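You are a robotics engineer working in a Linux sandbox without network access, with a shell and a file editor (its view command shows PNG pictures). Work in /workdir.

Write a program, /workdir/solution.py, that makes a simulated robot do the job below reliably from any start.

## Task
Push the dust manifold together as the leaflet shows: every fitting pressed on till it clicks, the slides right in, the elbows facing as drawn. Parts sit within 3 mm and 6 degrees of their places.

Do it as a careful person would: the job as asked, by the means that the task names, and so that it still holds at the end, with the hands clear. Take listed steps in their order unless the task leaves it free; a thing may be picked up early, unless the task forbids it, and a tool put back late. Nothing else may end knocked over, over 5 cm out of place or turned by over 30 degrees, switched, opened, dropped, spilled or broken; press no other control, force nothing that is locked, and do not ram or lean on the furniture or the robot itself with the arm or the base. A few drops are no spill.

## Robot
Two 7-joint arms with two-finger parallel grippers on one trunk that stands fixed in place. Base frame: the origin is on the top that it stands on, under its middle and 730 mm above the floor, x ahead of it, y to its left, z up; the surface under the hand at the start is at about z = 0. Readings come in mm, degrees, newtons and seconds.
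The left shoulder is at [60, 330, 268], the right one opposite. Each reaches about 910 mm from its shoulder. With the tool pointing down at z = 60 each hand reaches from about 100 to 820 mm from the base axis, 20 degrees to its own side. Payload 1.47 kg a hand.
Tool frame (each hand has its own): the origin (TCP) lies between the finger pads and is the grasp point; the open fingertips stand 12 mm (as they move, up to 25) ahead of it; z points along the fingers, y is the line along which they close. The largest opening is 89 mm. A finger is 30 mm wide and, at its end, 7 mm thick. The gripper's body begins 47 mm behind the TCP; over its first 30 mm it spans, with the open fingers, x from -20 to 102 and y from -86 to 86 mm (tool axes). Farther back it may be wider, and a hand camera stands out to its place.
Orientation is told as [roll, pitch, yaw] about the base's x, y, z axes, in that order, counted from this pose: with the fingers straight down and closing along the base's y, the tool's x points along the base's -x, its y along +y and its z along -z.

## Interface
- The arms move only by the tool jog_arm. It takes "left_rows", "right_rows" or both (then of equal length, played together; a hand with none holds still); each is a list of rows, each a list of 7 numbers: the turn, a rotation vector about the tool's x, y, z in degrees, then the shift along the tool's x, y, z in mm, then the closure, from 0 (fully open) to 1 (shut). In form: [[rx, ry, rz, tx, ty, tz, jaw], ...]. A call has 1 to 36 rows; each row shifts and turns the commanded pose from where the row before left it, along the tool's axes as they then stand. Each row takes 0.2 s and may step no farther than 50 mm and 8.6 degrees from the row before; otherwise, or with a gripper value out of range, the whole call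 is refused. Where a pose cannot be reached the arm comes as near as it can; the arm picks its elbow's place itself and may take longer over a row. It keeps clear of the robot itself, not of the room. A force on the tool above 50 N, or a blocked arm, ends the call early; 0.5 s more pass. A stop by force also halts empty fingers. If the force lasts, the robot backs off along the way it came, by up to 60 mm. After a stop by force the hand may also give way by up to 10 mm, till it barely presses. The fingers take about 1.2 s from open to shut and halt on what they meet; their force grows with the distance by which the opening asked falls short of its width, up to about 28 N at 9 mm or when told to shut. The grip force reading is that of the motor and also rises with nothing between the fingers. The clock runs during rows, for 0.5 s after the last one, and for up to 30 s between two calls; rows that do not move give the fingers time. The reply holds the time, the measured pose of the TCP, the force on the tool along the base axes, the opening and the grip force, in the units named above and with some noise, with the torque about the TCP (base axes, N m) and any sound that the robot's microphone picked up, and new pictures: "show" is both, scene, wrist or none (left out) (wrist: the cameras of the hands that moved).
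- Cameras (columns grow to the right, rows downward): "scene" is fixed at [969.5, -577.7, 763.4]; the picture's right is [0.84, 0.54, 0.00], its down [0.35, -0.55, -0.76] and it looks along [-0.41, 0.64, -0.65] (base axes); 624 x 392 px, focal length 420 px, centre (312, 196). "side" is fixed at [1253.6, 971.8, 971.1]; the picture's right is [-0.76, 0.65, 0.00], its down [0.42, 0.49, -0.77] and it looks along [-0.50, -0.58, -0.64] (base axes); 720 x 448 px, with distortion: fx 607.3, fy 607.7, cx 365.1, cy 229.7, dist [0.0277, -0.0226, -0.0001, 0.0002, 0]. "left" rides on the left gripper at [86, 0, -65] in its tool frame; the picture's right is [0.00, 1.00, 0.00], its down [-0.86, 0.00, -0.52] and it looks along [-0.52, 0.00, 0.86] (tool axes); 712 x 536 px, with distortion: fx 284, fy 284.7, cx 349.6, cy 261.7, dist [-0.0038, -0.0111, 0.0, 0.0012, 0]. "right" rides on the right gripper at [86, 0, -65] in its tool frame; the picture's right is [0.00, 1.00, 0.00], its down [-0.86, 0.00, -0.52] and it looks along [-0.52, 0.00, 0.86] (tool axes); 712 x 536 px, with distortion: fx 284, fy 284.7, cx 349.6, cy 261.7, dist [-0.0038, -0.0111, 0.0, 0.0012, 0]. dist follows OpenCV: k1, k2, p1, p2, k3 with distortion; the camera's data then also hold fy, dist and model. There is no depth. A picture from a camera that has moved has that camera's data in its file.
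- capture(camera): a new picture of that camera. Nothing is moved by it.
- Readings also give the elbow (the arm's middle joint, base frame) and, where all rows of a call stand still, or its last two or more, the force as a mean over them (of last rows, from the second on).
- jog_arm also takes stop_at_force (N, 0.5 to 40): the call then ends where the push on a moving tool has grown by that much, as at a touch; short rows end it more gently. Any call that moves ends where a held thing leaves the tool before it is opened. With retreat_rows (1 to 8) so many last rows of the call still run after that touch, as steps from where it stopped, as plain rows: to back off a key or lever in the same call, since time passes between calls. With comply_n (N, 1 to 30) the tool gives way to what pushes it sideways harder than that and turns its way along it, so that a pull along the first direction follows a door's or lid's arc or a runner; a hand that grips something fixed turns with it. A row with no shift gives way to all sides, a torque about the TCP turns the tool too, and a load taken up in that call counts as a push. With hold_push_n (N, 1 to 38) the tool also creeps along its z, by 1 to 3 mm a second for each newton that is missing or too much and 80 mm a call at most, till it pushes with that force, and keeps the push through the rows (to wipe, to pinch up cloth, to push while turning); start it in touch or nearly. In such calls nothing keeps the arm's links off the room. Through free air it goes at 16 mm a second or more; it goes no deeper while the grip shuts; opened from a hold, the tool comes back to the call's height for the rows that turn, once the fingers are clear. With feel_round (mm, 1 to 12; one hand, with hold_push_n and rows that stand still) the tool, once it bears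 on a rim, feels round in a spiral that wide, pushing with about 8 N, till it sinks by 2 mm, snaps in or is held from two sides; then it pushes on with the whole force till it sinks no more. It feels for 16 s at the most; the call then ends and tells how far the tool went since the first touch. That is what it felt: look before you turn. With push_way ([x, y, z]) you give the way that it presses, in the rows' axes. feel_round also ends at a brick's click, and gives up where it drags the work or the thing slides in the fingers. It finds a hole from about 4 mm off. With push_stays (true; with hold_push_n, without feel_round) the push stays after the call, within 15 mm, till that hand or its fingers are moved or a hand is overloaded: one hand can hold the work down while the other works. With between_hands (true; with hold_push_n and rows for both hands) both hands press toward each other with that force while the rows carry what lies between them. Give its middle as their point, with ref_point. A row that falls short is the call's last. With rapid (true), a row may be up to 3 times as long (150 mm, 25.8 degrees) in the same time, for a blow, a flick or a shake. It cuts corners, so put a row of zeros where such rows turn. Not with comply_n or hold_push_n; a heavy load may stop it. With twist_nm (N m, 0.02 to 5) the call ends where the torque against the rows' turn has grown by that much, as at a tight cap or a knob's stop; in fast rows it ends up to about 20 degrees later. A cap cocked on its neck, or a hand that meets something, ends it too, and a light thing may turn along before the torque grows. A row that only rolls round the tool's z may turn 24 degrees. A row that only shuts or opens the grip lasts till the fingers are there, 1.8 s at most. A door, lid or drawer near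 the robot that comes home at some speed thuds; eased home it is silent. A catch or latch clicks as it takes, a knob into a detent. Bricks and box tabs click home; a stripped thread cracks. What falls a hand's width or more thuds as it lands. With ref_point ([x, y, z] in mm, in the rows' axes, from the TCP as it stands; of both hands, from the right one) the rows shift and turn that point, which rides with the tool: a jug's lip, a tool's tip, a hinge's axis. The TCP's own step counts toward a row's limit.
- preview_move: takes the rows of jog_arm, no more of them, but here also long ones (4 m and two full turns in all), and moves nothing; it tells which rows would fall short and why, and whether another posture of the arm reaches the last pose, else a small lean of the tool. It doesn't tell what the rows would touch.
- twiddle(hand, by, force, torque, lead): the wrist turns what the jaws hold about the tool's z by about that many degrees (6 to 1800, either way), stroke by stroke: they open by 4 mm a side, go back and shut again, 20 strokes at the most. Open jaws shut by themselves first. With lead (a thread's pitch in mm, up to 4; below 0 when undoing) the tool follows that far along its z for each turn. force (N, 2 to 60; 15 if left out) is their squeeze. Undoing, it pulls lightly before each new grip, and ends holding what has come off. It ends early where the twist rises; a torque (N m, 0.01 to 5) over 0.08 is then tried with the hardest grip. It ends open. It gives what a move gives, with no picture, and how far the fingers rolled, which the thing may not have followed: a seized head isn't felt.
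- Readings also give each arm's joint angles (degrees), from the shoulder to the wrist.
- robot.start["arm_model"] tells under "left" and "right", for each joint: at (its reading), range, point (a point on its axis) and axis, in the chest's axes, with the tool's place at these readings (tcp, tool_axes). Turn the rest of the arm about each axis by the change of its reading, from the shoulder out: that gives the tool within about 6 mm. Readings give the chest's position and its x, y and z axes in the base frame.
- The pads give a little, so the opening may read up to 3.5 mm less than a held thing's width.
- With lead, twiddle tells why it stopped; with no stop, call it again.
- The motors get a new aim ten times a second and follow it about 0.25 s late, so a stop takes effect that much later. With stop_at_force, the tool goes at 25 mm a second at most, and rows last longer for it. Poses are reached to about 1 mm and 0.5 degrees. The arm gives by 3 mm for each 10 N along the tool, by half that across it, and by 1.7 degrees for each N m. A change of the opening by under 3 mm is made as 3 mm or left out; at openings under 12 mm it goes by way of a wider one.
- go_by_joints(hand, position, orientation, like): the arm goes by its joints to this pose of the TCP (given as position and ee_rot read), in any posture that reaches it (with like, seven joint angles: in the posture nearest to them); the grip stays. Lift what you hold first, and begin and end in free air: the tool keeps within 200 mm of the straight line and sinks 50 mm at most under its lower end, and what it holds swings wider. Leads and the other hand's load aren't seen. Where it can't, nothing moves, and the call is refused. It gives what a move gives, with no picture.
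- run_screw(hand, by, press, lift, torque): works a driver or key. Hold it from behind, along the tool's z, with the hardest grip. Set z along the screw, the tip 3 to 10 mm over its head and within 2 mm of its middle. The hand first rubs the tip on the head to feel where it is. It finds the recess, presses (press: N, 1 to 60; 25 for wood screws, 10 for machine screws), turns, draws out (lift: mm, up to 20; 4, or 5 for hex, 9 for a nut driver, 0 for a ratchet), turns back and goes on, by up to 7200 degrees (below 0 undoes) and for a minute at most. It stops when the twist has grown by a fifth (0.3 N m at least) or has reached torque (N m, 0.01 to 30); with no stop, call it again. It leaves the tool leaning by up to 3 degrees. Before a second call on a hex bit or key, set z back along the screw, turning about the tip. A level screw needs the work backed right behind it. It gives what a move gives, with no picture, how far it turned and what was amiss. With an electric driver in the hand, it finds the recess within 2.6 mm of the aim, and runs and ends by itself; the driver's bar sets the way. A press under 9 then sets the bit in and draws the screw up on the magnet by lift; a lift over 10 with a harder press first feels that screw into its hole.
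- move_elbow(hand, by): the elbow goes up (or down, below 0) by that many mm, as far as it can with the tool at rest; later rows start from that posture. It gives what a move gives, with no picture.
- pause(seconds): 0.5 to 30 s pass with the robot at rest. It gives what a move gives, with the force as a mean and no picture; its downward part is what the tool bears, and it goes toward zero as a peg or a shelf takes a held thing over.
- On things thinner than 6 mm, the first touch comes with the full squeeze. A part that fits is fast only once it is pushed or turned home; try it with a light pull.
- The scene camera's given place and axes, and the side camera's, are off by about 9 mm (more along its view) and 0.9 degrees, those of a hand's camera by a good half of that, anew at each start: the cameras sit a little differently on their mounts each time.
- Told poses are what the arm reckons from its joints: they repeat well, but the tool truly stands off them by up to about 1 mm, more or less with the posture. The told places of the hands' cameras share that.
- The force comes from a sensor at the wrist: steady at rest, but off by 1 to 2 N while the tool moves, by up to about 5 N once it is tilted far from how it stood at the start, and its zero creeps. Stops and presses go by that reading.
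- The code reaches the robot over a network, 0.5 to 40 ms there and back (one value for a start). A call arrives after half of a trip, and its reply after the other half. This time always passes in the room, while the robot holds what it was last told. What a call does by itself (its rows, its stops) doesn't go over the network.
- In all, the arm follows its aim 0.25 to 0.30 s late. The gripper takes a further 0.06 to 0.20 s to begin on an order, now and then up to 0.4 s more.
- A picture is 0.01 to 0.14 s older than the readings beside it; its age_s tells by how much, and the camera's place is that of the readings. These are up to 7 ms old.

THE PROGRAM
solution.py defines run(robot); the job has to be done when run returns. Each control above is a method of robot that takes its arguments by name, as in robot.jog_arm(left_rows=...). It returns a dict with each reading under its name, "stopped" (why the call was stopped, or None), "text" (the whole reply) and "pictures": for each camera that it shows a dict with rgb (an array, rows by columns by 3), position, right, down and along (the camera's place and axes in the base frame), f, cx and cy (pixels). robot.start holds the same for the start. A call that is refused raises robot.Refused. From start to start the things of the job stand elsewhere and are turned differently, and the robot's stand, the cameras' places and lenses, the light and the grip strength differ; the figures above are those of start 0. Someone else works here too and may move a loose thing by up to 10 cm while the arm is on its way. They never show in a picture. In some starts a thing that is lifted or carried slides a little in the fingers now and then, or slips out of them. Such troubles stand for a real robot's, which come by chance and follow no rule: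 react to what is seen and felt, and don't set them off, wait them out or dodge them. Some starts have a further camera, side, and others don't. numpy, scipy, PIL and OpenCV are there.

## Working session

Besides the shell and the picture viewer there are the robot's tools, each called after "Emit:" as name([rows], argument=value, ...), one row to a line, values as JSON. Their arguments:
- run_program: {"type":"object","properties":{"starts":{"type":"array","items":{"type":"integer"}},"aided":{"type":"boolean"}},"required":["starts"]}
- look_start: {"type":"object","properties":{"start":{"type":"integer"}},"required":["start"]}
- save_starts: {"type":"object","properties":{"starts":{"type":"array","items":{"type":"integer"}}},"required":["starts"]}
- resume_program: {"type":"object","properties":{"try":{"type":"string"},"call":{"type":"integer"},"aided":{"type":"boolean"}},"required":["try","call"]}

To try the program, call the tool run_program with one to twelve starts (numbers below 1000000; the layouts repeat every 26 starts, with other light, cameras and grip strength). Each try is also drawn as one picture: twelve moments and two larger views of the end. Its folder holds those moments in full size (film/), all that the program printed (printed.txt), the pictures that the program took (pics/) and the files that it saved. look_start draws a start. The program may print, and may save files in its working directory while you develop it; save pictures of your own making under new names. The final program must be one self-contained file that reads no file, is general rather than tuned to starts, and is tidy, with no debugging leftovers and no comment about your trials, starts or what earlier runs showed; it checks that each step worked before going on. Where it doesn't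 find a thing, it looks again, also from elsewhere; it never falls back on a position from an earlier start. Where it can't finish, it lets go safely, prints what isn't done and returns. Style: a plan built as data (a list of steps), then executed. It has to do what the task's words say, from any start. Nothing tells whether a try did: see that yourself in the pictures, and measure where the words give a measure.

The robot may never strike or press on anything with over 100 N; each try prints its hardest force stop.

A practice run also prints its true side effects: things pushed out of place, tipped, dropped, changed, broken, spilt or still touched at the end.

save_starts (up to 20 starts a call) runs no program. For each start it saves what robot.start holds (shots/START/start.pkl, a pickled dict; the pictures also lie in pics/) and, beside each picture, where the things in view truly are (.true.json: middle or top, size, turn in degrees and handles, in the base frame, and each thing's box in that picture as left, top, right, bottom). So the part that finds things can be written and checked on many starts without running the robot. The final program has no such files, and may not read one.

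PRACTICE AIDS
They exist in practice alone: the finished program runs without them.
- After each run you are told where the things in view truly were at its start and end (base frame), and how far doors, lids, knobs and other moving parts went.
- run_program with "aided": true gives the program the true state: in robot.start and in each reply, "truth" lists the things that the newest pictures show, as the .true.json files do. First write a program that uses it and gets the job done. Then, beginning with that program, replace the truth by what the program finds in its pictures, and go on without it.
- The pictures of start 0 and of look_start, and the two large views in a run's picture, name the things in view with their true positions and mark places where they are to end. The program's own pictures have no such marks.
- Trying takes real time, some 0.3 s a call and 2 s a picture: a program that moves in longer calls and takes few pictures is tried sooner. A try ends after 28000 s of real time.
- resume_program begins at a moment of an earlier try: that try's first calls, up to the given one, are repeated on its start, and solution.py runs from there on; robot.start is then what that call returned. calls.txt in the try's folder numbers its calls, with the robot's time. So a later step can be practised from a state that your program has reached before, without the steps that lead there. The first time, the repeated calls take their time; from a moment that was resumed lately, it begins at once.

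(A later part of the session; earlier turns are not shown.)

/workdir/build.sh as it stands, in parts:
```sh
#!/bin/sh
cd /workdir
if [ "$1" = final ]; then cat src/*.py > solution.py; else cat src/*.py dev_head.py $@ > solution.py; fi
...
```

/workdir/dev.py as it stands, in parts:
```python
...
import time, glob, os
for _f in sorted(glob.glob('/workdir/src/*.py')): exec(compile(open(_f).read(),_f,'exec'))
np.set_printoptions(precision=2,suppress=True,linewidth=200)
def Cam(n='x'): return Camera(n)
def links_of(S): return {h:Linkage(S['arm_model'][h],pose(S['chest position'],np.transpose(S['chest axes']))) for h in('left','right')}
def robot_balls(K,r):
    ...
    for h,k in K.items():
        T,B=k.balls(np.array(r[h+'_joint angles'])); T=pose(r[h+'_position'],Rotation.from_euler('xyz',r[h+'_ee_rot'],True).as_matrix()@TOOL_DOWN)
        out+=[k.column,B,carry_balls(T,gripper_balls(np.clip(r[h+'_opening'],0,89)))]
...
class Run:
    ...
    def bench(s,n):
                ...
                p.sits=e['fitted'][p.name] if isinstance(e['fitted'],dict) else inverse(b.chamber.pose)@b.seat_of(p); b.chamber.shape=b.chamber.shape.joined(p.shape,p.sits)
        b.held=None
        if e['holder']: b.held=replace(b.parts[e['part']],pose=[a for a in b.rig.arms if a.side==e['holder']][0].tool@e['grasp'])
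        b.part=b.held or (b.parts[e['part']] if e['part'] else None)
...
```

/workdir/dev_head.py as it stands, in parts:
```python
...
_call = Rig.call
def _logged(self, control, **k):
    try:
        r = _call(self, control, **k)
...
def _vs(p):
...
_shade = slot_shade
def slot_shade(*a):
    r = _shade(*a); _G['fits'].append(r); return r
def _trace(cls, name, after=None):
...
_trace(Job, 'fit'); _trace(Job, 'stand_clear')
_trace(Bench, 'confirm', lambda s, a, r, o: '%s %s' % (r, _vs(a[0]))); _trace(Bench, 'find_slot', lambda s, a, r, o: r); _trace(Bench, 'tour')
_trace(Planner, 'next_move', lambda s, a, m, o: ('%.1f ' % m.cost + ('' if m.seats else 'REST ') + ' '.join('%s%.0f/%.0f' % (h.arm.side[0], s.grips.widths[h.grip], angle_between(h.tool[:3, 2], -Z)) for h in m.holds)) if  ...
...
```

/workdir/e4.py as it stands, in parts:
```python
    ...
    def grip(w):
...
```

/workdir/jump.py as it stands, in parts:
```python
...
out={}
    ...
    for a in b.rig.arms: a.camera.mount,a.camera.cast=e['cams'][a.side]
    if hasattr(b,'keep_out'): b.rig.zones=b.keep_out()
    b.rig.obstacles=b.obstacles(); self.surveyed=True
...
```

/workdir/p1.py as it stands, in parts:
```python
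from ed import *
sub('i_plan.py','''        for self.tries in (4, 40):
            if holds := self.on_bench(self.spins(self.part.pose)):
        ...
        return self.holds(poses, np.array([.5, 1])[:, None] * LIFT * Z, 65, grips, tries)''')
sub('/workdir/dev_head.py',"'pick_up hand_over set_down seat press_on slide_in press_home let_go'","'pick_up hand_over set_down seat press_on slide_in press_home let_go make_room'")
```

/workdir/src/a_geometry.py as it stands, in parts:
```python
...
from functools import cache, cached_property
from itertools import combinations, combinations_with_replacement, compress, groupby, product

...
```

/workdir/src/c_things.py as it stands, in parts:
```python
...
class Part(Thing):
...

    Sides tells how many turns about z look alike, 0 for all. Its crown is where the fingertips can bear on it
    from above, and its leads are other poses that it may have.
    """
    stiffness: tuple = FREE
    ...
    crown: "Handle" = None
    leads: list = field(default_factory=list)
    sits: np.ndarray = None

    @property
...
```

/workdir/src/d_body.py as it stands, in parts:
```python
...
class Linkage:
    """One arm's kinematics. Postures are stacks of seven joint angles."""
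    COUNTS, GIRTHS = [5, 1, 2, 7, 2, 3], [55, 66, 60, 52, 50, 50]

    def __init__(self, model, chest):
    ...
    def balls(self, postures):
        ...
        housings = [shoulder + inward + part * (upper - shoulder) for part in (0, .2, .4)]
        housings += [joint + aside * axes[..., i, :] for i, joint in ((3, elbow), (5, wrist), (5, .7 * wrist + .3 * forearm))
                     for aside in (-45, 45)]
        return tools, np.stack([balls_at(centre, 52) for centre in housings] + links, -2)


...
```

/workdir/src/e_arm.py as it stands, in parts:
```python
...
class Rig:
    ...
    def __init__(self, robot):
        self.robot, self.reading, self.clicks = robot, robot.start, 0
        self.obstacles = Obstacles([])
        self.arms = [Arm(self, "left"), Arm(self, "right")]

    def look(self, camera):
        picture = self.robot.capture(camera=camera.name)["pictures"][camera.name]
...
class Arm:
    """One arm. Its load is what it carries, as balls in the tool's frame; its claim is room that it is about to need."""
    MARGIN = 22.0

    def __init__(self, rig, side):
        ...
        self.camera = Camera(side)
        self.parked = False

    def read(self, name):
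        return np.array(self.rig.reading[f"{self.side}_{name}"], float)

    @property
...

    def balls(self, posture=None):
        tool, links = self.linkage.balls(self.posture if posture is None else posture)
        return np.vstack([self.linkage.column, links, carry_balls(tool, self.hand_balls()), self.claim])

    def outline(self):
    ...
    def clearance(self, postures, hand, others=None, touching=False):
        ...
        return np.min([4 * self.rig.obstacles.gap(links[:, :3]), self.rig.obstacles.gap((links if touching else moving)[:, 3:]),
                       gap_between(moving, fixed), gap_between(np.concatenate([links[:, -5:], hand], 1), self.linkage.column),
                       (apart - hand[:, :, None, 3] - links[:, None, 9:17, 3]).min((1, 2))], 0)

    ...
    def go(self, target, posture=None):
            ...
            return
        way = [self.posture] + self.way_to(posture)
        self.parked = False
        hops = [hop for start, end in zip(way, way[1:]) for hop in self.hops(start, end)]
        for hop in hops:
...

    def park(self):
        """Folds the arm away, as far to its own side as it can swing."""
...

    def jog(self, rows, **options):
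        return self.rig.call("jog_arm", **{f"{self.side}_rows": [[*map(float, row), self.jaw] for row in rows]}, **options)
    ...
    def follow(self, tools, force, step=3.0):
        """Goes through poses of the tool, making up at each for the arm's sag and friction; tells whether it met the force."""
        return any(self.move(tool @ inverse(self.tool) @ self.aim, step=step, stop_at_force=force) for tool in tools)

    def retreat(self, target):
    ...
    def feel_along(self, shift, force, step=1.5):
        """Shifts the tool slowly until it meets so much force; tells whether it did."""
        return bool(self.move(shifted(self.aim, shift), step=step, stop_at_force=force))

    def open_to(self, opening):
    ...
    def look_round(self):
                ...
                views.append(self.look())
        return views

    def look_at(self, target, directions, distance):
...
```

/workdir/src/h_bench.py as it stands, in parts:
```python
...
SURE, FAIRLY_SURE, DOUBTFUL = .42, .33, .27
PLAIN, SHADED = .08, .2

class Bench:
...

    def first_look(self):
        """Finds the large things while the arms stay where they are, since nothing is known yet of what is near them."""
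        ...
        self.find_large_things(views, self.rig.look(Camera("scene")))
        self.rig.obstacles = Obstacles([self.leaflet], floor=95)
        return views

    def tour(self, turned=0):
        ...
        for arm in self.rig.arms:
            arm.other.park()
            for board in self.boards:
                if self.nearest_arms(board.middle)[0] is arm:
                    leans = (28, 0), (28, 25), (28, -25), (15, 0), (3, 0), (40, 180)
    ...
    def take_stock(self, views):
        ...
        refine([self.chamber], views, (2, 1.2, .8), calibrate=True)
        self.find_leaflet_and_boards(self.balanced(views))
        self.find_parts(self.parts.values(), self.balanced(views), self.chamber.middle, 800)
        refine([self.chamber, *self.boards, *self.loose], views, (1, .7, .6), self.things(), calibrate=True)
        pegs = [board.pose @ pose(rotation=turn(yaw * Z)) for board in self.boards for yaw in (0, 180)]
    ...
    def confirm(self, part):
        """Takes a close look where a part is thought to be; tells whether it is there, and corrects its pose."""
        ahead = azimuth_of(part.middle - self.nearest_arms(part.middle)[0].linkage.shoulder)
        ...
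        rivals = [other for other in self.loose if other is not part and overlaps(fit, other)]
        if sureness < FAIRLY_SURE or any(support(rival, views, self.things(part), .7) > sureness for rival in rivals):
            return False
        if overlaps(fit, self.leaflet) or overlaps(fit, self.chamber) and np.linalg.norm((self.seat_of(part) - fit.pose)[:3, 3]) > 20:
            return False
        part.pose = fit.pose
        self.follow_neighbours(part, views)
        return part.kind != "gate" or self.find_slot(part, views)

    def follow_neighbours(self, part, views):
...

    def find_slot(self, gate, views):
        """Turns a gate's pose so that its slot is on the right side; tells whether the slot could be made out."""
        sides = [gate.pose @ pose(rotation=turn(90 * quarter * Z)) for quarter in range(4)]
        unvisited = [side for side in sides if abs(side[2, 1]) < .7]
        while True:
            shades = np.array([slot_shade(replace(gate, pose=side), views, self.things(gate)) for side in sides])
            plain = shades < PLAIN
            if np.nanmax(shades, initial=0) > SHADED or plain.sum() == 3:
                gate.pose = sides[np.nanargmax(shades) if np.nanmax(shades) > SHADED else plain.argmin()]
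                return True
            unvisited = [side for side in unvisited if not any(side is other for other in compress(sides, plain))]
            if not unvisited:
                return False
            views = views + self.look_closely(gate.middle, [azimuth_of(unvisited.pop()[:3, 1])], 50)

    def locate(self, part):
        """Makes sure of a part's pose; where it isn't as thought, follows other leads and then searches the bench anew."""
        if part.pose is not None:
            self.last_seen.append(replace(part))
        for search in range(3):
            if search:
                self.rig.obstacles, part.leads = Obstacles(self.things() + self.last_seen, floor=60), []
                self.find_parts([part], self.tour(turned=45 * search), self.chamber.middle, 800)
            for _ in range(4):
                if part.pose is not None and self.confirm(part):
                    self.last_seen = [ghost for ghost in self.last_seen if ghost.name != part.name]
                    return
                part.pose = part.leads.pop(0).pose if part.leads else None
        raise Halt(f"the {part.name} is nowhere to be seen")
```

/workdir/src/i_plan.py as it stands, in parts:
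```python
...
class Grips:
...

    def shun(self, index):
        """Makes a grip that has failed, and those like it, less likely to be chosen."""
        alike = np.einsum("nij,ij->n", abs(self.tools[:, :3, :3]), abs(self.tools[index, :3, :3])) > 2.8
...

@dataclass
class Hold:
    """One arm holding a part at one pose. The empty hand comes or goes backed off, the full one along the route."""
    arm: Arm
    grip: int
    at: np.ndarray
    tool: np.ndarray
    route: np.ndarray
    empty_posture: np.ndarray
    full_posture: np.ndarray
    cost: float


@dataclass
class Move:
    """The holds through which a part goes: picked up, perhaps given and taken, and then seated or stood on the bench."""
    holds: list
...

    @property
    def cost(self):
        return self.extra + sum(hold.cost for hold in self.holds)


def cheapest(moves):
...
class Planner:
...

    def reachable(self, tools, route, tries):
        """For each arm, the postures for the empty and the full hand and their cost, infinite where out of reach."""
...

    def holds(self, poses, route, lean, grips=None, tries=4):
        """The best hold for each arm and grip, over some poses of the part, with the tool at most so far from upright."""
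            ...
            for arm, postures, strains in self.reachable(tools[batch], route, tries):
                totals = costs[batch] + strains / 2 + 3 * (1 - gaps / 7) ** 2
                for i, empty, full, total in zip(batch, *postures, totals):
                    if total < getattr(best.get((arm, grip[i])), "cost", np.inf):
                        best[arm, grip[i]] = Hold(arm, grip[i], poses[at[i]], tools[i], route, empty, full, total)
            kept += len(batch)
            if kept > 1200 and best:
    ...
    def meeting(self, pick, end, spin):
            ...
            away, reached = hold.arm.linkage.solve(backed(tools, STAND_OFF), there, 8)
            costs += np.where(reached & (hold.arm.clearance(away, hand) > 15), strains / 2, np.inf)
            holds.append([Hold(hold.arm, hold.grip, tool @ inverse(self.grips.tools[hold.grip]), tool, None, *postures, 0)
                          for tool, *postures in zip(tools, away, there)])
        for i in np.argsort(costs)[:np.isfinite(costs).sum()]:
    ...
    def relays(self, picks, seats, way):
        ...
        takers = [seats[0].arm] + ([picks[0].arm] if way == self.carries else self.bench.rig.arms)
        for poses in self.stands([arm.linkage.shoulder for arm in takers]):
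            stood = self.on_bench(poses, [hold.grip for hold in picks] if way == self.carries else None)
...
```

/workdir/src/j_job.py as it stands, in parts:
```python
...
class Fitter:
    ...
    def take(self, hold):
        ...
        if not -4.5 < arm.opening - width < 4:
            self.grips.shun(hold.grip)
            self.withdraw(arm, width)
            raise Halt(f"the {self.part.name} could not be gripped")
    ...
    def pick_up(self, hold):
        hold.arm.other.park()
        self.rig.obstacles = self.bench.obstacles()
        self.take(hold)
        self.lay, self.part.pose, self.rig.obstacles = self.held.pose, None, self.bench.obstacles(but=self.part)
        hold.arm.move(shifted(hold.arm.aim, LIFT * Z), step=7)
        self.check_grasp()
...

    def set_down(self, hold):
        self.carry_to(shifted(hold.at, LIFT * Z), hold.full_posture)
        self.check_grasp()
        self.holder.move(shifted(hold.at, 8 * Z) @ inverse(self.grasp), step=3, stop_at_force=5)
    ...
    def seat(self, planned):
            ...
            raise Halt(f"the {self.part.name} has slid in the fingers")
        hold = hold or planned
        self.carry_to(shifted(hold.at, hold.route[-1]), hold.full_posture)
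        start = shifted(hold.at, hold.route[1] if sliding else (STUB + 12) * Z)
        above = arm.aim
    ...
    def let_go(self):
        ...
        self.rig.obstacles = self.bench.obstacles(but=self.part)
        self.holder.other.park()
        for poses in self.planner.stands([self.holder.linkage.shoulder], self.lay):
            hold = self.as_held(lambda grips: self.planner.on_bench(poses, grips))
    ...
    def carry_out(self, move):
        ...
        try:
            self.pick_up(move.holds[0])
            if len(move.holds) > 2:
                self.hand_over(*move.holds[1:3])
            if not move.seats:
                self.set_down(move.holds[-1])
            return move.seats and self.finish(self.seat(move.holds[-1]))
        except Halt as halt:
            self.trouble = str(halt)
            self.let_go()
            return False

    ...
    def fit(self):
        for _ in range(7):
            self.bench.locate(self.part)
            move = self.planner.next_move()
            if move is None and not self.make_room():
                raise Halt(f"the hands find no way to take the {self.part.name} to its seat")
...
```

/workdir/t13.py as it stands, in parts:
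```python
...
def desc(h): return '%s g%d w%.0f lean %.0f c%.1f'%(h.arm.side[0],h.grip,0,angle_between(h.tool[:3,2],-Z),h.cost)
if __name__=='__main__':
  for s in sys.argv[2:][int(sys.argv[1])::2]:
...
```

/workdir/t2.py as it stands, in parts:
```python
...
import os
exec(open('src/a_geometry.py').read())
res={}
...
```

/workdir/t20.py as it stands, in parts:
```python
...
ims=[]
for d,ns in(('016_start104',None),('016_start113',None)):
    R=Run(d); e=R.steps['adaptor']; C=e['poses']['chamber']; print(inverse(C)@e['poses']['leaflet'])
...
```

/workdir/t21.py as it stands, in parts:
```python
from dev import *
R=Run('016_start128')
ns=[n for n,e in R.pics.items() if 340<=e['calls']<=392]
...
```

```bash
cd /workdir && cat > /tmp/e.py <<'E'
import sys; sys.path.insert(0,'/workdir')
from ed import *
# ---- body
sub('d_body.py','''        housings += [joint + aside * axes[..., i, :] for i, joint in ((3, elbow), (5, wrist), (5, .7 * wrist + .3 * forearm))
                     for aside in (-45, 45)]
        return tools, np.stack([balls_at(centre, 52) for centre in housings] + links, -2)
''','''        housings += [joint + aside * axes[..., i, :] for i, joint in ((3, elbow), (5, wrist), (5, .7 * wrist + .3 * forearm))
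                     for aside in (-45, 45)]
        return tools, np.stack([*map(balls_at, housings, self.HOUSINGS), *links], -2)
''')
sub('d_body.py','''    COUNTS, GIRTHS = [5, 1, 2, 7, 2, 3], [55, 66, 60, 52, 50, 50]
''','''    COUNTS, GIRTHS, HOUSINGS = [5, 1, 2, 7, 2, 3], [55, 66, 60, 52, 50, 50], [52, 66, 66, 68, 68, 52, 52, 52, 52]
''')
open('/workdir/src/d_body.py','a').write('''

@dataclass
class Room:
    """What the cameras don't make out but has to be reckoned with: the wall behind the bench, and other work that may
    stand along it beyond the ends of this job. The frame's x runs along the bench and its y toward the wall."""
    frame: np.ndarray = field(default_factory=pose)
    wall: float = np.inf
    ends: tuple = (-np.inf, np.inf)

    def gap(self, balls):
        x, y, z = np.moveaxis(carry(inverse(self.frame), balls[..., :3]), -1, 0)
        beside = np.max([np.minimum(x - self.ends[0], self.ends[1] - x), 300 - y, z - 300], 0)
        return (np.minimum(self.wall - y, beside) - balls[..., 3]).min(-1)
''')
# ---- arm
sub('e_arm.py','''        self.obstacles = Obstacles([])
''','''        self.obstacles, self.room = Obstacles([]), Room()
''')
sub('e_arm.py','''    def look(self, camera):''','''    @property
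    def leaning(self):
        return "leant on" in self.reading["text"]

    def look(self, camera):''')
sub('e_arm.py','''    MARGIN = 22.0
''','''    MARGIN, ROOMY = 22.0, 55.0
''')
sub('e_arm.py','''    def balls(self, posture=None):
        tool, links = self.linkage.balls(self.posture if posture is None else posture)
        return np.vstack([self.linkage.column, links, carry_balls(tool, self.hand_balls()), self.claim])
''','''    def moving_balls(self, postures):
        tools, links = self.linkage.balls(postures)
        return np.concatenate([links, carry_balls(tools, self.hand_balls())], -2)

    def balls(self, posture=None):
        return np.vstack([self.linkage.column, self.moving_balls(self.posture if posture is None else posture), self.claim])
''')
sub('e_arm.py','''                       gap_between(moving, fixed), gap_between(np.concatenate([links[:, -5:], hand], 1), self.linkage.column),
''','''                       self.rig.room.gap(moving[:, 3:]), gap_between(moving, fixed),
                       gap_between(np.concatenate([links[:, -5:], hand], 1), self.linkage.column),
''')
sub('e_arm.py','''        way = [self.posture] + self.way_to(posture)
        self.parked = False
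''','''        self.parked = False
        if self.other.parked:
            self.other.park(posture)
        way = [self.posture] + self.way_to(posture)
''')
cut('e_arm.py','    def park(self):','    def jog(','''    def rests(self):
        """The folded postures that the arm can swing to, first those that are most out of the way; or else its posture."""
        rests = np.array([(inward, lean, 0, bend, 0, 92, self.posture[6])
                          for inward in sorted(range(-120, 61, 15), key=lambda inward: abs(inward + 65))
                          for lean, bend in ((-30, 118), (-15, 105), (0, 85))], float)
        sweeps = np.linspace(self.posture, rests, 20).reshape(-1, 7)
        shoulders = self.rig.obstacles.gap(self.linkage.balls(sweeps)[1][:, :1]).reshape(20, -1)
        free = (self.clearance(rests, self.hand_balls()) > self.MARGIN) & (shoulders.min(0) >= np.minimum(shoulders[0], 8))
        return rests[free] if free.any() else self.posture[None]

    def leeway(self, postures):
        """For each posture, how far the other arm can keep from this one when it is parked."""
        balls, gaps = self.moving_balls(postures), np.full(len(postures), -np.inf)
        for rest in self.other.moving_balls(self.other.rests()):
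            if (tight := gaps < self.ROOMY).any():
                gaps[tight] = np.maximum(gaps[tight], gap_between(balls[tight], rest))
        return gaps

    def park(self, *postures):
        """Folds the arm away, clear of the other arm as it stands and in these postures."""
        needed = np.vstack([self.other.balls(posture) for posture in (self.other.posture, *postures)])
        rests = self.rests()
        gaps = np.minimum(gap_between(self.moving_balls(rests), needed), self.ROOMY)
        if self.parked and gap_between(self.moving_balls(self.posture), needed) > .7 * gaps.max():
            return
        for rest in rests[np.argsort(np.arange(len(rests)) / 2 - gaps)[:5]]:
            with suppress(Halt):
                self.go_to_posture(rest)
                self.parked = True
                return

''')
sub('e_arm.py','''        return any(self.move(tool @ inverse(self.tool) @ self.aim, step=step, stop_at_force=force) for tool in tools)
''','''        return any(self.move(tool @ inverse(self.tool) @ self.aim, step=step, stop_at_force=force) or self.rig.leaning
                   for tool in tools)
''')
# ---- slot
cut('g_find.py','def slot_shade(',None,'''def dip(profile):
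    """How far a profile sinks between higher values on both sides."""
    return (np.minimum(np.maximum.accumulate(profile), np.maximum.accumulate(profile[::-1])[::-1]) - profile).max()


def slot_shade(gate, view, others):
    """How many pixels high a view shows the side of a gate where its slot should be, and how dark a band runs along it."""
    r = gate.radius
    face = carry(gate.pose, grid([*np.linspace(-.8, .8, 9) * r, -r - 5.2, r + 5.2], [-r - 8], np.linspace(16.5, 26.7, 18)))
    pixels, seen = view.project(face).reshape(11, 18, 2).astype(np.float32), view.sees(face, others).reshape(11, 18).all(1)
    if seen[:9].sum() < 4 or not seen[9:].any() or angle_between(view.eye - face.mean(0), -gate.pose[:3, 1]) > 78:
        return 0.0, 0.0
    light = 2 * np.log(cv2.remap(view.image, pixels, None, cv2.INTER_LINEAR).max(2) + .02)
    middle, margins = np.median(light[:9][seen[:9]], 0), light[9:][seen[9:]].mean(0)
    height = abs(np.linalg.det([unit(pixels[8, 9] - pixels[0, 9]), pixels[4, -1] - pixels[4, 0]]))
    return height, min(dip(middle), dip(middle - margins))
''')
sub('h_bench.py','PLAIN, SHADED = .08, .2','PLAIN, SHADED = .09, .15')
cut('h_bench.py','    def find_slot(','    def locate(','''    def find_slot(self, gate, views):
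        """Turns a gate's pose so that its slot is on the right side; tells whether the slot could be made out."""
        quarters, others = pose(rotation=turn(np.arange(0, 360, 90)[:, None] * Z)), self.things(gate)
        sides, best = gate.pose @ quarters, [(0.0, 0.0)] * 4
        unvisited = abs(sides[:, 2, 1]) < .7
        while True:
            for view in views:
                fit = replace(gate, stiffness=KNOWN)
                refine([fit], [view], (2, 1.4, 1, .7), others)
                best = [max(old, slot_shade(replace(gate, pose=side), view, others)) for old, side in zip(best, fit.pose @ quarters)]
            heights, shades = np.transpose(best)
            slotted, plain = (heights > 5) & (shades > SHADED), (heights > 8) & (shades < PLAIN)
            unvisited &= ~plain
            if not unvisited.any() and not slotted.any():
                slotted = ~plain
            if slotted.sum() == 1:
                gate.pose = sides[slotted.argmax()]
                return True
            if not unvisited.any():
                return False
            side = np.argmax(unvisited * (1 + shades))
            views, unvisited[side] = self.look_closely(gate.middle, [azimuth_of(sides[side, :3, 1])], 52), False

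''')
sub('h_bench.py','''        """Takes a close look where a part is thought to be; tells whether it is there, and corrects its pose."""''',
'''        """Takes a close look where a part is thought to be; if it is there, corrects its pose and gives the pictures."""''')
sub('h_bench.py','''for rival in rivals):
            return False''','''for rival in rivals):
            return None''')
sub('h_bench.py','''[:3, 3]) > 20:
            return False''','''[:3, 3]) > 20:
            return None''')
sub('h_bench.py','''        return part.kind != "gate" or self.find_slot(part, views)
''','''        return views
''')
sub('h_bench.py','''        """Makes sure of a part's pose; where it isn't as thought, follows other leads and then searches the bench anew."""''',
'''        """Gives close pictures of a part; where it isn't as thought, follows other leads and then searches the bench anew."""''')
sub('h_bench.py','''                if part.pose is not None and self.confirm(part):''','''                if part.pose is not None and (views := self.confirm(part)):''')
sub('h_bench.py','''if ghost.name != part.name]
                    return
''','''if ghost.name != part.name]
                    return views
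''')
sub('h_bench.py','''        self.rig.obstacles = Obstacles([self.leaflet], floor=95)
        return views
''','''        self.rig.obstacles, self.rig.room = Obstacles([self.leaflet], floor=95), self.room()
        return views
''')
sub('h_bench.py','''    def first_look(self):''','''    def room(self):
        """The boards lie along the bench, the leaflet stands toward the wall, and the robot stands clear of that wall."""
        ends = np.array([thing.middle * (X + Y) for thing in (*self.boards, self.chamber, self.leaflet)][:2])
        back = unit(np.cross(Z, ends[1] - ends[0]))
        back *= np.sign(back @ (self.leaflet.middle - ends[0]))
        frame = pose(ends.mean(0), np.transpose([np.cross(back, Z), back, Z]))
        columns = carry(inverse(frame), [arm.linkage.shoulder for arm in self.rig.arms])
        along = [*columns[:, 0], *(carry(inverse(frame), ends)[:, :1] + [-125, 125]).ravel()]
        return Room(frame, columns[:, 1].max() + 140, (min(along) - 100, max(along) + 100))

    def first_look(self):''')
sub('h_bench.py','''        self.find_leaflet_and_boards(self.balanced(views))
        self.find_parts(''','''        self.find_leaflet_and_boards(self.balanced(views))
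        self.rig.room = self.room()
        self.find_parts(''')
# ---- planner
cut('i_plan.py','''
    def shun(self''','''

@dataclass
class Hold''','')
sub('i_plan.py','''    route: np.ndarray
    empty_posture: np.ndarray
    full_posture: np.ndarray
    cost: float
''','''    route: np.ndarray
    posture: np.ndarray
    empty_posture: np.ndarray
    full_posture: np.ndarray
    cost: float

    def make_way(self):
        self.arm.other.park(self.posture, self.empty_posture, self.full_posture)
''')
cut('i_plan.py','    def reachable(','    def holds(','''    def misgivings(self, arm, tools):
        """A cost for poses of the tool where this arm has failed with the part, higher if it was turned alike."""
        return sum((np.linalg.norm(tools[:, :3, 3] - hold.tool[:3, 3], axis=1) < 80)
                   * (1 + 3 * (np.einsum("nij,ij->n", tools[:, :3, :3], hold.tool[:3, :3]) > 2.6))
                   for hold in self.part.failures if hold.arm is arm)

    def reachable(self, tools, route, tries):
        """For each arm, the postures at the grip, for the empty and for the full hand; their cost is infinite if out of reach."""
        for arm in self.bench.rig.arms:
            wrists = np.linalg.norm(tools[:, :3, 3] - 247 * tools[:, :3, 2] - arm.linkage.shoulder, axis=1)
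            which, costs = np.flatnonzero(wrists < 740), np.full(len(tools), np.inf)
            postures, hand = np.zeros((3, len(tools), 7)), rough_gripper_balls(45)
            if len(which):
                postures[0, which], costs[which] = arm.postures_for(tools[which], hand, least=6, tries=tries, touching=True)
            for i, ends in enumerate((tools, backed(tools, STAND_OFF), shifted(tools, route[-1]))):
                if len(which := np.flatnonzero(costs < np.inf)):
                    postures[i, which], reached = arm.linkage.solve(ends[which], postures[0, which], 8 if i else 1)
                    gaps = np.minimum(arm.clearance(postures[i, which], hand, touching=True), arm.leeway(postures[i, which]))
                    reached &= (abs(postures[i, which] - postures[0, which]).max(1) < 40) & (gaps > 6)
                    costs[which] += np.where(reached, arm.linkage.strain(postures[i, which]) / 3 + np.maximum(1 - gaps / 22, 0), np.inf)
            yield arm, postures, costs

''')
sub('i_plan.py','''                totals = costs[batch] + strains / 2 + 3 * (1 - gaps / 7) ** 2
                for i, empty, full, total in zip(batch, *postures, totals):
                    if total < getattr(best.get((arm, grip[i])), "cost", np.inf):
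                        best[arm, grip[i]] = Hold(arm, grip[i], poses[at[i]], tools[i], route, empty, full, total)
''','''                totals = costs[batch] + strains / 2 + 3 * (1 - gaps / 7) ** 2 + self.misgivings(arm, tools[batch])
                for i, total, *three in zip(batch, totals, *postures):
                    if total < getattr(best.get((arm, grip[i])), "cost", np.inf):
                        best[arm, grip[i]] = Hold(arm, grip[i], poses[at[i]], tools[i], route, *three, total)
''')
sub('i_plan.py','''            costs += np.where(reached & (hold.arm.clearance(away, hand) > 15), strains / 2, np.inf)
''','''            costs += np.where(reached & (hold.arm.clearance(away, hand) > 15), strains / 2, np.inf) + self.misgivings(hold.arm, tools)
''')
sub('i_plan.py','for tool, *postures in zip(tools, away, there)])','for tool, *postures in zip(tools, there, away, there)])')
sub('c_things.py','''    from above, and its leads are other poses that it may have.
''','''    from above, its leads are other poses that it may have, and its failures are holds that came to nothing.
''')
sub('c_things.py','''    leads: list = field(default_factory=list)
''','''    leads: list = field(default_factory=list)
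    failures: list = field(default_factory=list)
''')
# ---- job
sub('j_job.py','''            self.grips.shun(hold.grip)
''','')
sub('j_job.py','''        hold.arm.other.park()
        self.rig.obstacles = self.bench.obstacles()
        self.take(hold)
''','''        self.rig.obstacles = self.bench.obstacles()
        hold.make_way()
        self.take(hold)
''')
sub('j_job.py','''    def set_down(self, hold):
''','''    def set_down(self, hold):
        hold.make_way()
''')
sub('j_job.py','''        hold = hold or planned
''','''        hold = hold or planned
        hold.make_way()
''')
sub('j_job.py','''        arm.other.park()
        arm.open_to(self.part.crown.width)
''','''        hold.make_way()
        arm.open_to(self.part.crown.width)
''')
sub('j_job.py','''        self.holder.other.park()
        for poses''','''        for poses''')
sub('j_job.py','''        try:
            self.pick_up(move.holds[0])
            if len(move.holds) > 2:
                self.hand_over(*move.holds[1:3])
            if not move.seats:
                self.set_down(move.holds[-1])
            return move.seats and self.finish(self.seat(move.holds[-1]))
        except Halt as halt:
            self.trouble = str(halt)
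''','''        try:
            self.pick_up(hold := move.holds[0])
            if len(move.holds) > 2:
                self.hand_over(move.holds[1], hold := move.holds[2])
            hold = move.holds[-1]
            if not move.seats:
                self.set_down(hold)
            return move.seats and self.finish(self.seat(hold))
        except Halt as halt:
            self.trouble = str(halt)
            self.part.failures.append(hold)
''')
sub('j_job.py','''            self.bench.locate(self.part)
            move = self.planner.next_move()
''','''            views = self.bench.locate(self.part)
            known = self.part.kind != "gate" or self.bench.find_slot(self.part, views)
            move = self.planner.next_move() if known else self.planner.aside()
''')
sub('a_geometry.py','compress, ','')
# ---- dev
sub('/workdir/dev_head.py','''    r = _shade(*a); _G['fits'].append(r); return r''','''    r = _shade(*a); r[0] > 4 and _G['fits'].append(round(r[0]) + min(r[1], .99)); return r''')
sub('/workdir/dev_head.py','''lambda s, a, r, o: '%s %s' % (r, _vs(a[0]))); _trace(Bench, 'find_slot', lambda s, a, r, o: r)''','''lambda s, a, r, o: '%s %s' % (bool(r), _vs(a[0]))); _trace(Bench, 'find_slot', lambda s, a, r, o: '%s %s' % (r, _vs(a[0])))''')
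sub('/workdir/dev_head.py','''def _logged(self, control, **k):
''','''CAP = 2400
class Overtime(BaseException): pass
def _logged(self, control, **k):
    if self.reading['t'] > CAP: raise Overtime()
''')
sub('/workdir/jump.py',"if hasattr(b,'keep_out'): b.rig.zones=b.keep_out()","b.rig.room=b.room()")
sub('/workdir/t13.py',"    return b\n","    b.rig.room=b.room()\n    return b\n")
sub('/workdir/dev.py',"        b.held=None\n","        b.held=None; b.rig.room=b.room()\n")
E
python /tmp/e.py && ./build.sh && export OMP_NUM_THREADS=1 OPENBLAS_NUM_THREADS=1 && (time python t13.py 0 9 17 23 24 & python t13.py 1 9 17 23 24; wait)
```

```text
2391 solution.py
9 adaptor t95 NONE picks 0 2s
   small elbow t107 6.8 l32/30 l32/17 r28/62 r28/15 z189 3s
17 
23 medium riser t94 6.1 l32/15 l32/90 4s
   small elbow t105 NONE picks 0 1s
24 adaptor t106 6.8 r36/22 r36/90 3s
   yellow slide t1 NONE picks 0 0s
   small elbow t104 5.2 r32/13 r32/50 l28/71 l28/15 z274 4s
real	1m2.667s
user	1m0.702s
sys	0m0.891s
```

```bash
cd /workdir && export OMP_NUM_THREADS=1 OPENBLAS_NUM_THREADS=1 && cat > t23.py <<'E'
from t13 import *
import dev
def why(b,n):
    p=b.parts[n]; pl=Planner(b,p); print(n,p.middle, 'room',b.rig.room.wall,b.rig.room.ends, 'cols',carry(inverse(b.rig.room.frame),[a.linkage.shoulder for a in b.rig.arms])[:,:2].ravel())
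    def show(t):
        h=pl.picks(); print('  ',t,Counter(x.arm.side for x in h),[(x.arm.side[0],round(x.cost,1),round(angle_between(x.tool[:3,2],-Z))) for x in h[:3]], h[0].posture.round() if h else '')
    show('all')
    r=b.rig.room; b.rig.room=Room(); show('no room'); b.rig.room=r
    f=Arm.leeway; Arm.leeway=lambda s,q: np.full(len(q),99.); show('no leeway'); Arm.leeway=f
    H=Linkage.HOUSINGS; Linkage.HOUSINGS=[52,52,52]+H[3:]; show('small shoulder'); Linkage.HOUSINGS=H[:3]+[52]*6; show('small elbow'); Linkage.HOUSINGS=H
    for a in b.rig.arms: print('  ',a.side,a.rests()[:,:2].astype(int).tolist())
if __name__=='__main__':
  for s,n in (('9','adaptor'),('23','small elbow'),('24','yellow slide')):
    b=world(s)
    for m in ORDER[:ORDER.index(n)]:
        p=b.parts[m]; p.pose=b.seat_of(p); b.fix(p)
    why(b,n)
E
python t23.py
```

```text
adaptor [323.16 140.98  39.19] room 637.509997279987 (np.float64(-634.8028478989603), np.float64(545.5033908113786)) cols [ -90.81  497.51 -534.8     9.17]
   all Counter() [] 
   no room Counter() [] 
   no leeway Counter() [] 
   small shoulder Counter() [] 
   small elbow Counter() [] 
   left [[-45, -30], [-45, -15], [-45, 0], [-30, -15], [-30, 0], [-15, 0], [0, 0], [15, 0], [30, 0], [45, 0], [60, 0]]
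   right [[-60, -30], [-60, -15], [-60, 0], [-75, -30], [-75, -15], [-75, 0], [-45, -30], [-45, -15], [-45, 0], [-90, -30], [-90, -15], [-90, 0], [-30, -30], [-30, -15], [-30, 0], [-105, -30], [-105, -15], [-105, 0], [-15, -30], [-15, -15], [-15, 0], [-120, -30], [-120, -15], [-120, 0], [0, -30], [0, -15], [0, 0], [15, -30], [15, -15], [15, 0], [30, -30], [30, -15], [30, 0], [45, -30], [45, -15], [45, 0], [60, -30], [60, -15], [60, 0]]
small elbow [822.85 293.39  13.45] room 628.4144722830235 (np.float64(-614.0646390024349), np.float64(523.8927178208207)) cols [ -41.36  488.41 -514.06   27.82]
   all Counter() [] 
   no room Counter() [] 
   no leeway Counter() [] 
   small shoulder Counter({'left': 7}) [('l', np.float64(2.5), 30), ('l', np.float64(2.5), 30), ('l', np.float64(2.7), 30)] [ 12.  59. -11.  71.  -4.  22.  22.]
   small elbow Counter({'left': 4}) [('l', np.float64(11.3), 33), ('l', np.float64(12.8), 35), ('l', np.float64(12.8), 35)] [ 151.  -73. -131.   67.  -65.   30.   42.]
   left [[-15, 0], [0, 0], [15, 0], [30, 0], [45, 0], [60, 0]]
   right [[-60, -30], [-60, -15], [-60, 0], [-75, -30], [-75, -15], [-75, 0], [-45, -30], [-45, -15], [-45, 0], [-90, -30], [-90, -15], [-90, 0], [-30, -30], [-30, -15], [-30, 0], [-105, -30], [-105, -15], [-105, 0], [-15, -30], [-15, -15], [-15, 0], [-120, -30], [-120, -15], [-120, 0], [0, -30], [0, -15], [0, 0], [15, -30], [15, -15], [15, 0], [30, -30], [30, -15], [30, 0], [45, -30], [45, -15], [45, 0], [60, -30], [60, -15], [60, 0]]
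yellow slide [ 797.29 -229.98   20.4 ] room 583.592572573905 (np.float64(-529.2099159857912), np.float64(610.2078450910379)) cols [510.21 -28.41  48.89 443.59]
   all Counter() [] 
   no room Counter() [] 
   no leeway Counter() [] 
   small shoulder Counter({'right': 5}) [('r', np.float64(5.7), 45), ('r', np.float64(5.8), 45), ('r', np.float64(6.9), 45)] [ 32.  58. -31.  85. -22.   5.  65.]
   small elbow Counter() [] 
   left [[-60, -30], [-60, -15], [-60, 0], [-75, -30], [-75, -15], [-75, 0], [-45, -30], [-45, -15], [-45, 0], [-90, -30], [-90, -15], [-90, 0], [-30, -30], [-30, -15], [-30, 0], [-105, -30], [-105, -15], [-105, 0], [-15, -30], [-15, -15], [-15, 0], [-120, -30], [-120, -15], [-120, 0], [0, -30], [0, -15], [0, 0], [15, -30], [15, -15], [15, 0], [30, -30], [30, -15], [30, 0], [45, -30], [45, -15], [45, 0], [60, -30], [60, -15], [60, 0]]
   right [[15, 0], [30, 0], [45, 0], [60, 0]]
```

```bash
cd /workdir && export OMP_NUM_THREADS=1 OPENBLAS_NUM_THREADS=1 && cat > t24.py <<'E'
from dev import *
from PIL import Image
def frame2(k,q):
    T,P,A=k.forward(np.array(q)); u=unit(P[2]-P[1]); s=-np.sign(k.shoulder[1])*A[1]; return pose(P[1],np.transpose([u,s,np.cross(u,s)])), P, A
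R=Run('016_start128'); b=R.bench(74); a=b.rig.arms[1]; q=a.posture
(q,),_=a.linkage.solve((a.tool@pose(26*Z))[None],q[None]); F,P,A=frame2(a.linkage,q)
print(carry(inverse(F),P)[1:5])
edge=carry(b.leaflet.pose@pose(rotation=turn(-30*X)),[(x,0,305) for x in np.arange(-210,211,20)]); E=carry(inverse(F),edge); print(E[(E[:,1]>-90)&(E[:,1]<170)].round(0).tolist())
c=[]
for d in ('016_start128','016_start113','016_start104'):
  R=Run(d)
  for n,e in R.pics.items():
    if e['side']=='scene' or n<20: continue
    for h in('left','right'):
        F,P,A=frame2(R.K[h],e['reading'][h+'_joint angles']); m=carry(F,(60,60,0)); ray=m-e['pic']['position']
        if angle_between(ray,e['pic']['along'])<36 and np.linalg.norm(ray)<620: c.append((np.linalg.norm(ray),d,n,h,unit(ray)@F[:3,:3]))
print(len(c)); out=[]
for ax,sg in((2,1),(2,-1),(1,1),(1,-1),(0,-1),(0,1)):
    _,d,n,h,r=max(c,key=lambda x:sg*x[4][ax]-x[0]/3000); R=Run(d); v=R.view(n); F,P,A=frame2(R.K[h],R.pics[n]['reading'][h+'_joint angles']); m=carry(F,(90,40,0)); u=v.project(m)
    sc=420/(2*190*v.scale_at(m)); im=cv2.warpAffine(v.picture['rgb'],np.array([[sc,0,210-sc*u[0]],[0,sc,210-sc*u[1]]]),(420,420),flags=cv2.INTER_CUBIC)
    def line(pts,col): cv2.polylines(im,[np.round((v.project(carry(F,pts))-u)*sc+210).astype(np.int32)],False,col,1)
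    t=np.radians(np.arange(90,271,10)); st=np.vstack([np.c_[46*np.cos(t),0*t,46*np.sin(t)],np.c_[117-46*np.cos(t),0*t,-46*np.sin(t)],[(0,0,46)]])
    line(st+(0,120,0),(255,0,0)); line(st+(0,60,0),(0,255,0)); line([(0,0,0),(293,0,0)],(0,0,255)); line([(0,0,0),(0,133,0),(117,133,0)],(255,255,0))
    cv2.putText(im,f'{d[-3:]} {n} {h} {r.round(1)}',(5,20),0,.5,(255,255,0),1); out.append(im)
Image.fromarray(np.vstack([np.hstack(out[:3]),np.hstack(out[3:6])])).save('v/a.png')
E
python t24.py
```

```text
[[   0.      0.      0.  ]
 [ 293.05   -0.02    0.  ]
 [ 293.05  -30.81  -42.57]
 [ 349.04 -234.43 -323.11]]
[[91.0, -80.0, -73.0], [90.0, -60.0, -72.0], [88.0, -40.0, -71.0], [87.0, -20.0, -70.0], [85.0, -0.0, -69.0], [84.0, 20.0, -68.0], [82.0, 40.0, -66.0], [81.0, 59.0, -65.0], [79.0, 79.0, -64.0], [78.0, 99.0, -63.0]]
3
```

View /workdir/v/a.png

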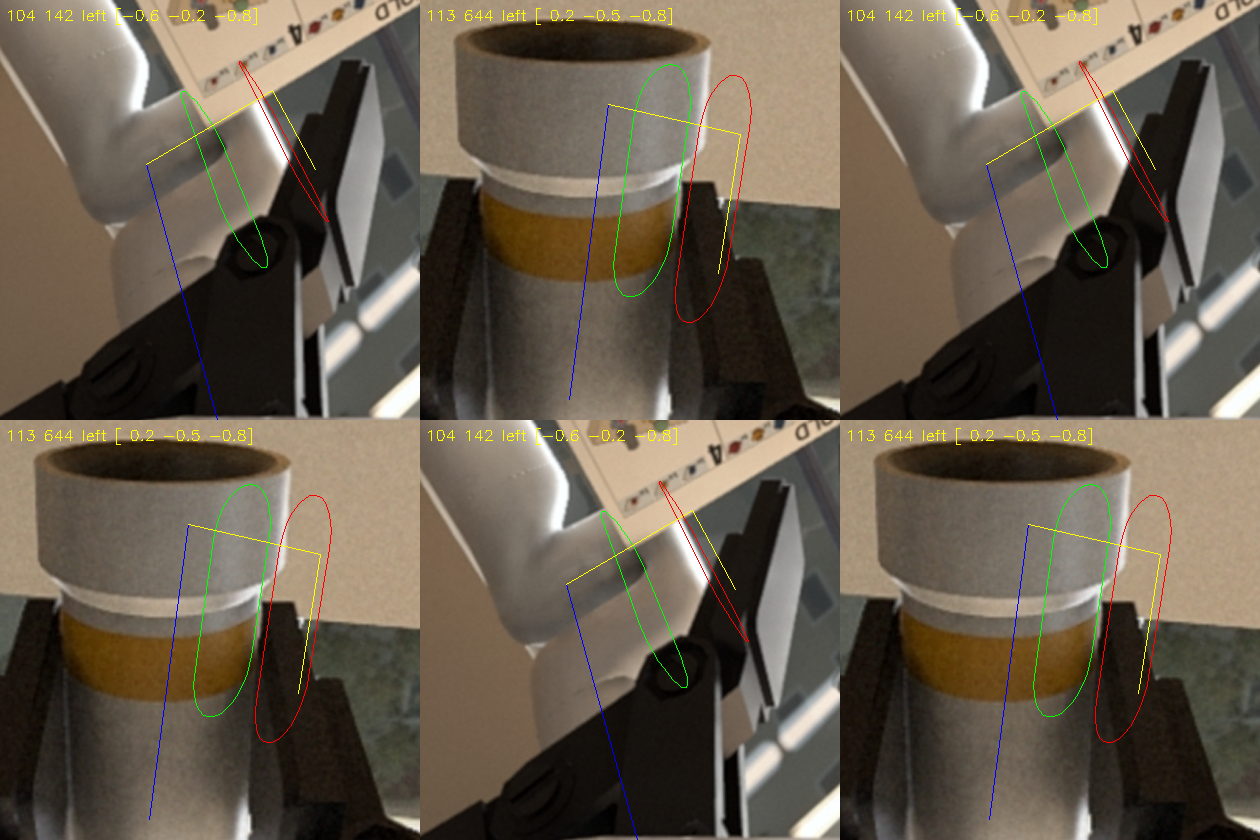

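```bash
cd /workdir && export OMP_NUM_THREADS=1 OPENBLAS_NUM_THREADS=1 && cat > t25.py <<'E'
from t13 import *
for s,n in (('23','small elbow'),('24','yellow slide')):
    b=world(s)
    for m in ORDER[:ORDER.index(n)]:
        p=b.parts[m]; p.pose=b.seat_of(p); b.fix(p)
    p=b.parts[n]; pl=Planner(b,p); b.rig.obstacles=b.obstacles(but=p); G=pl.grips
    tools=p.pose@G.tools; lean=angle_between(tools[:,:3,2],-Z); i=np.flatnonzero(lean<85); i=i[G.sound(i)]; i=i[hand_gaps(b.rig.obstacles,tools[i],G.widths[i]+PLAY)>.7]
    print(s,n,len(i)); O=Obstacles([b.leaflet],-500)
    for a in b.rig.arms:
        j=i[np.linalg.norm(tools[i,:3,3]-247*tools[i,:3,2]-a.linkage.shoulder,axis=1)<740]
        if not len(j): print(a.side,'none'); continue
        g=a.linkage.guesses(tools[j],200); g[...,2]+=np.random.uniform(-40,40,g.shape[:2]); j=np.repeat(j,200); q,ok=a.linkage.solve(tools[j],g.reshape(-1,7),25); q,j=q[ok],j[ok]
        if not len(q): print(a.side,'no ik'); continue
        L=a.linkage.balls(q)[1]; gap=O.gap(L,60); st=a.linkage.strain(q); cl=a.clearance(q,rough_gripper_balls(45),touching=True)
        print(a.side,len(q),'ok',(cl>6).sum())
        for lo in range(0,85,15):
            m=np.flatnonzero((lean[j]>=lo)&(lean[j]<lo+15)&(q[:,1]>-40))
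            if len(m): k=m[gap[m].argmax()]; print('  lean',lo,len(m),'gap %.0f cl %.0f strain %.1f'%(gap[k],cl[k],st[k]),q[k].round(),G.widths[j[k]])
E
python t25.py; head -c 600 runs/016_start128/calls.txt; sed -n 348p runs/016_start128/calls.txt | cut -c1-400
```

```text
23 small elbow 83
left 2290 ok 0
  lean 15 1079 gap -21 cl -83 strain 0.9 [-1. 69.  2. 46. 11. 48.  2.] 32.0
  lean 30 1071 gap -4 cl -15 strain 1.1 [ 15.  60. -15.  71.   3.  22.  18.] 32.0
  lean 45 140 gap -4 cl -18 strain 1.5 [ 14.  60. -12.  71. -63.  22.  74.] 32.0
right none
24 yellow slide 93
left none
right 4422 ok 0
  lean 0 1170 gap -28 cl -112 strain 1.9 [ 29.  76. -53.  47.  50.  60.  14.] 14.0
  lean 15 766 gap -13 cl -52 strain 1.9 [  36.   65.  -40.   72.   34.   29. -163.] 14.0
  lean 30 957 gap -8 cl -32 strain 3.3 [ 38.  62. -37.  86.   7.   4.  42.] 14.0
  lean 45 1209 gap -9 cl -38 strain 3.9 [ 38.  63. -42.  80. -91.   6. 141.] 14.0
  lean 60 320 gap -43 cl -171 strain 1.3 [  -5.   73.   -6.   49.   75.   68. -114.] 15.5
1 1.5 s jog_arm
2 2.6 s jog_arm
3 3.8 s go_by_joints
4 3.8 s capture
5 6.9 s go_by_joints
6 6.9 s capture
7 10.0 s go_by_joints
8 10.0 s capture
9 11.3 s go_by_joints
10 11.3 s capture
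11 14.4 s go_by_joints
12 14.4 s capture
13 17.5 s go_by_joints
14 17.5 s capture
15 17.6 s capture
16 28.2 s go_by_joints
17 30.0 s go_by_joints
18 30.0 s capture
19 32.3 s go_by_joints
20 32.3 s capture
21 34.8 s go_by_joints
22 34.8 s capture
23 39.0 s go_by_joints
24 39.0 s capture
25 42.9 s go_by_joints
26 42.9 s capture
27 46.1 s go_by_joints
28 46.1 s capture
29 50.0 s go_by_joints
30 50.0 s capture
31 52348 531.3 s jog_arm
```

```bash
cd /workdir && export OMP_NUM_THREADS=1 OPENBLAS_NUM_THREADS=1 && python jump.py 016_start128 > x1.py && cat >> x1.py <<'E'
def _probe(self,_):
    b=self.bench; a=b.rig.arms[1]; O=Obstacles([b.leaflet],-500); a.other.park()
    for q1,q3 in ((38,-35),(38,30),(20,0),(5,0),(55,-50),(70,-60),(-12,0)):
        qs=np.array([(q1,q2,q3,35,0,30,a.posture[6]) for q2 in np.arange(10,80,.6)])
        T,L=a.linkage.balls(qs); g=O.gap(L[:,[0,1,2,9,10,11,12]],60); i=np.argmax(g<10)
        note('CFG',q1,q3,qs[i],g[i],T[i,:3,3])
        try:
            a.go_to_posture(qs[max(i-12,0)]); n=0
            for q,t in zip(qs[i:],T[i:]):
                if t[2,3]<130: break
                a.hop(t,q,0)
                if b.rig.leaning:
                    note('TOUCH',a.posture.tolist(),[l for l in b.rig.reading['text'].split('\n') if 'leant' in l]); n+=1
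                    if n==2: break
            a.hop(T[max(i-12,0)],qs[max(i-12,0)],0)
        except Halt as e: note(e)
    a.look()
Job.probe=_probe
def make_plan(): return [Step(1,'survey'),Step(2,'probe')]
E
./build.sh x1.py
```

```text
2420 solution.py
```

Emit:
run_program(starts=[128], aided=true)

```text
start 128: the program ran to its end; ended at 205 s after 243 calls; force stops 0; side effects: none; picture: runs/018_start128/film.png
truly, at the start (base frame, mm): dust manifold chamber middle [416.0, -46.0, 39.0], turned 132.0 degrees; red gate slide middle [635.0, -130.0, 20.0], turned 134.0 degrees; yellow gate slide middle [798.0, -231.0, 20.0], turned 69.0 degrees; blue gate slide middle [702.0, -175.0, 20.0], turned -30.0 degrees; red blast gate middle [634.0, -254.0, 31.0], turned -159.0 degrees; large riser pipe middle [8.0, 146.0, 30.0], turned -120.0 degrees; large pipe elbow middle [209.0, 146.0, 29.0], turned 87.0 degrees; yellow blast gate middle [541.0, -206.0, 31.0], turned 134.0 degrees; medium riser pipe middle [208.0, 45.0, 26.0], turned -150.0 degrees; medium pipe elbow middle [288.0, 151.0, 26.0], turned 165.0 degrees; blue blast gate middle [557.0, -351.0, 31.0], turned -172.0 degrees; small riser pipe middle [100.0, 19.0, 19.0], turned -59.0 degrees; small pipe elbow middle [190.0, 316.0, 23.0], turned -38.0 degrees; green blanking cap middle [481.0, -291.0, 19.0], turned 169.0 degrees; vacuum hose adaptor middle [568.0, -426.0, 28.0], turned 176.0 degrees; manifold leaflet middle [263.0, -303.0, 133.0], turned 133.0 degrees
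truly, at the end (base frame, mm): dust manifold chamber middle [416.0, -46.0, 39.0], turned 132.0 degrees; red gate slide middle [635.0, -130.0, 20.0], turned 134.0 degrees; yellow gate slide middle [798.0, -231.0, 20.0], turned 69.0 degrees; blue gate slide middle [702.0, -175.0, 20.0], turned -30.0 degrees; red blast gate middle [634.0, -254.0, 31.0], turned -159.0 degrees; large riser pipe middle [8.0, 146.0, 30.0], turned -120.0 degrees; large pipe elbow middle [209.0, 146.0, 29.0], turned 87.0 degrees; yellow blast gate middle [541.0, -206.0, 31.0], turned 134.0 degrees; medium riser pipe middle [208.0, 45.0, 26.0], turned -150.0 degrees; medium pipe elbow middle [288.0, 151.0, 26.0], turned 165.0 degrees; blue blast gate middle [557.0, -351.0, 31.0], turned -172.0 degrees; small riser pipe middle [100.0, 19.0, 19.0], turned -59.0 degrees; small pipe elbow middle [190.0, 316.0, 23.0], turned -38.0 degrees; green blanking cap middle [481.0, -291.0, 19.0], turned 169.0 degrees; vacuum hose adaptor middle [568.0, -426.0, 28.0], turned 176.0 degrees
```

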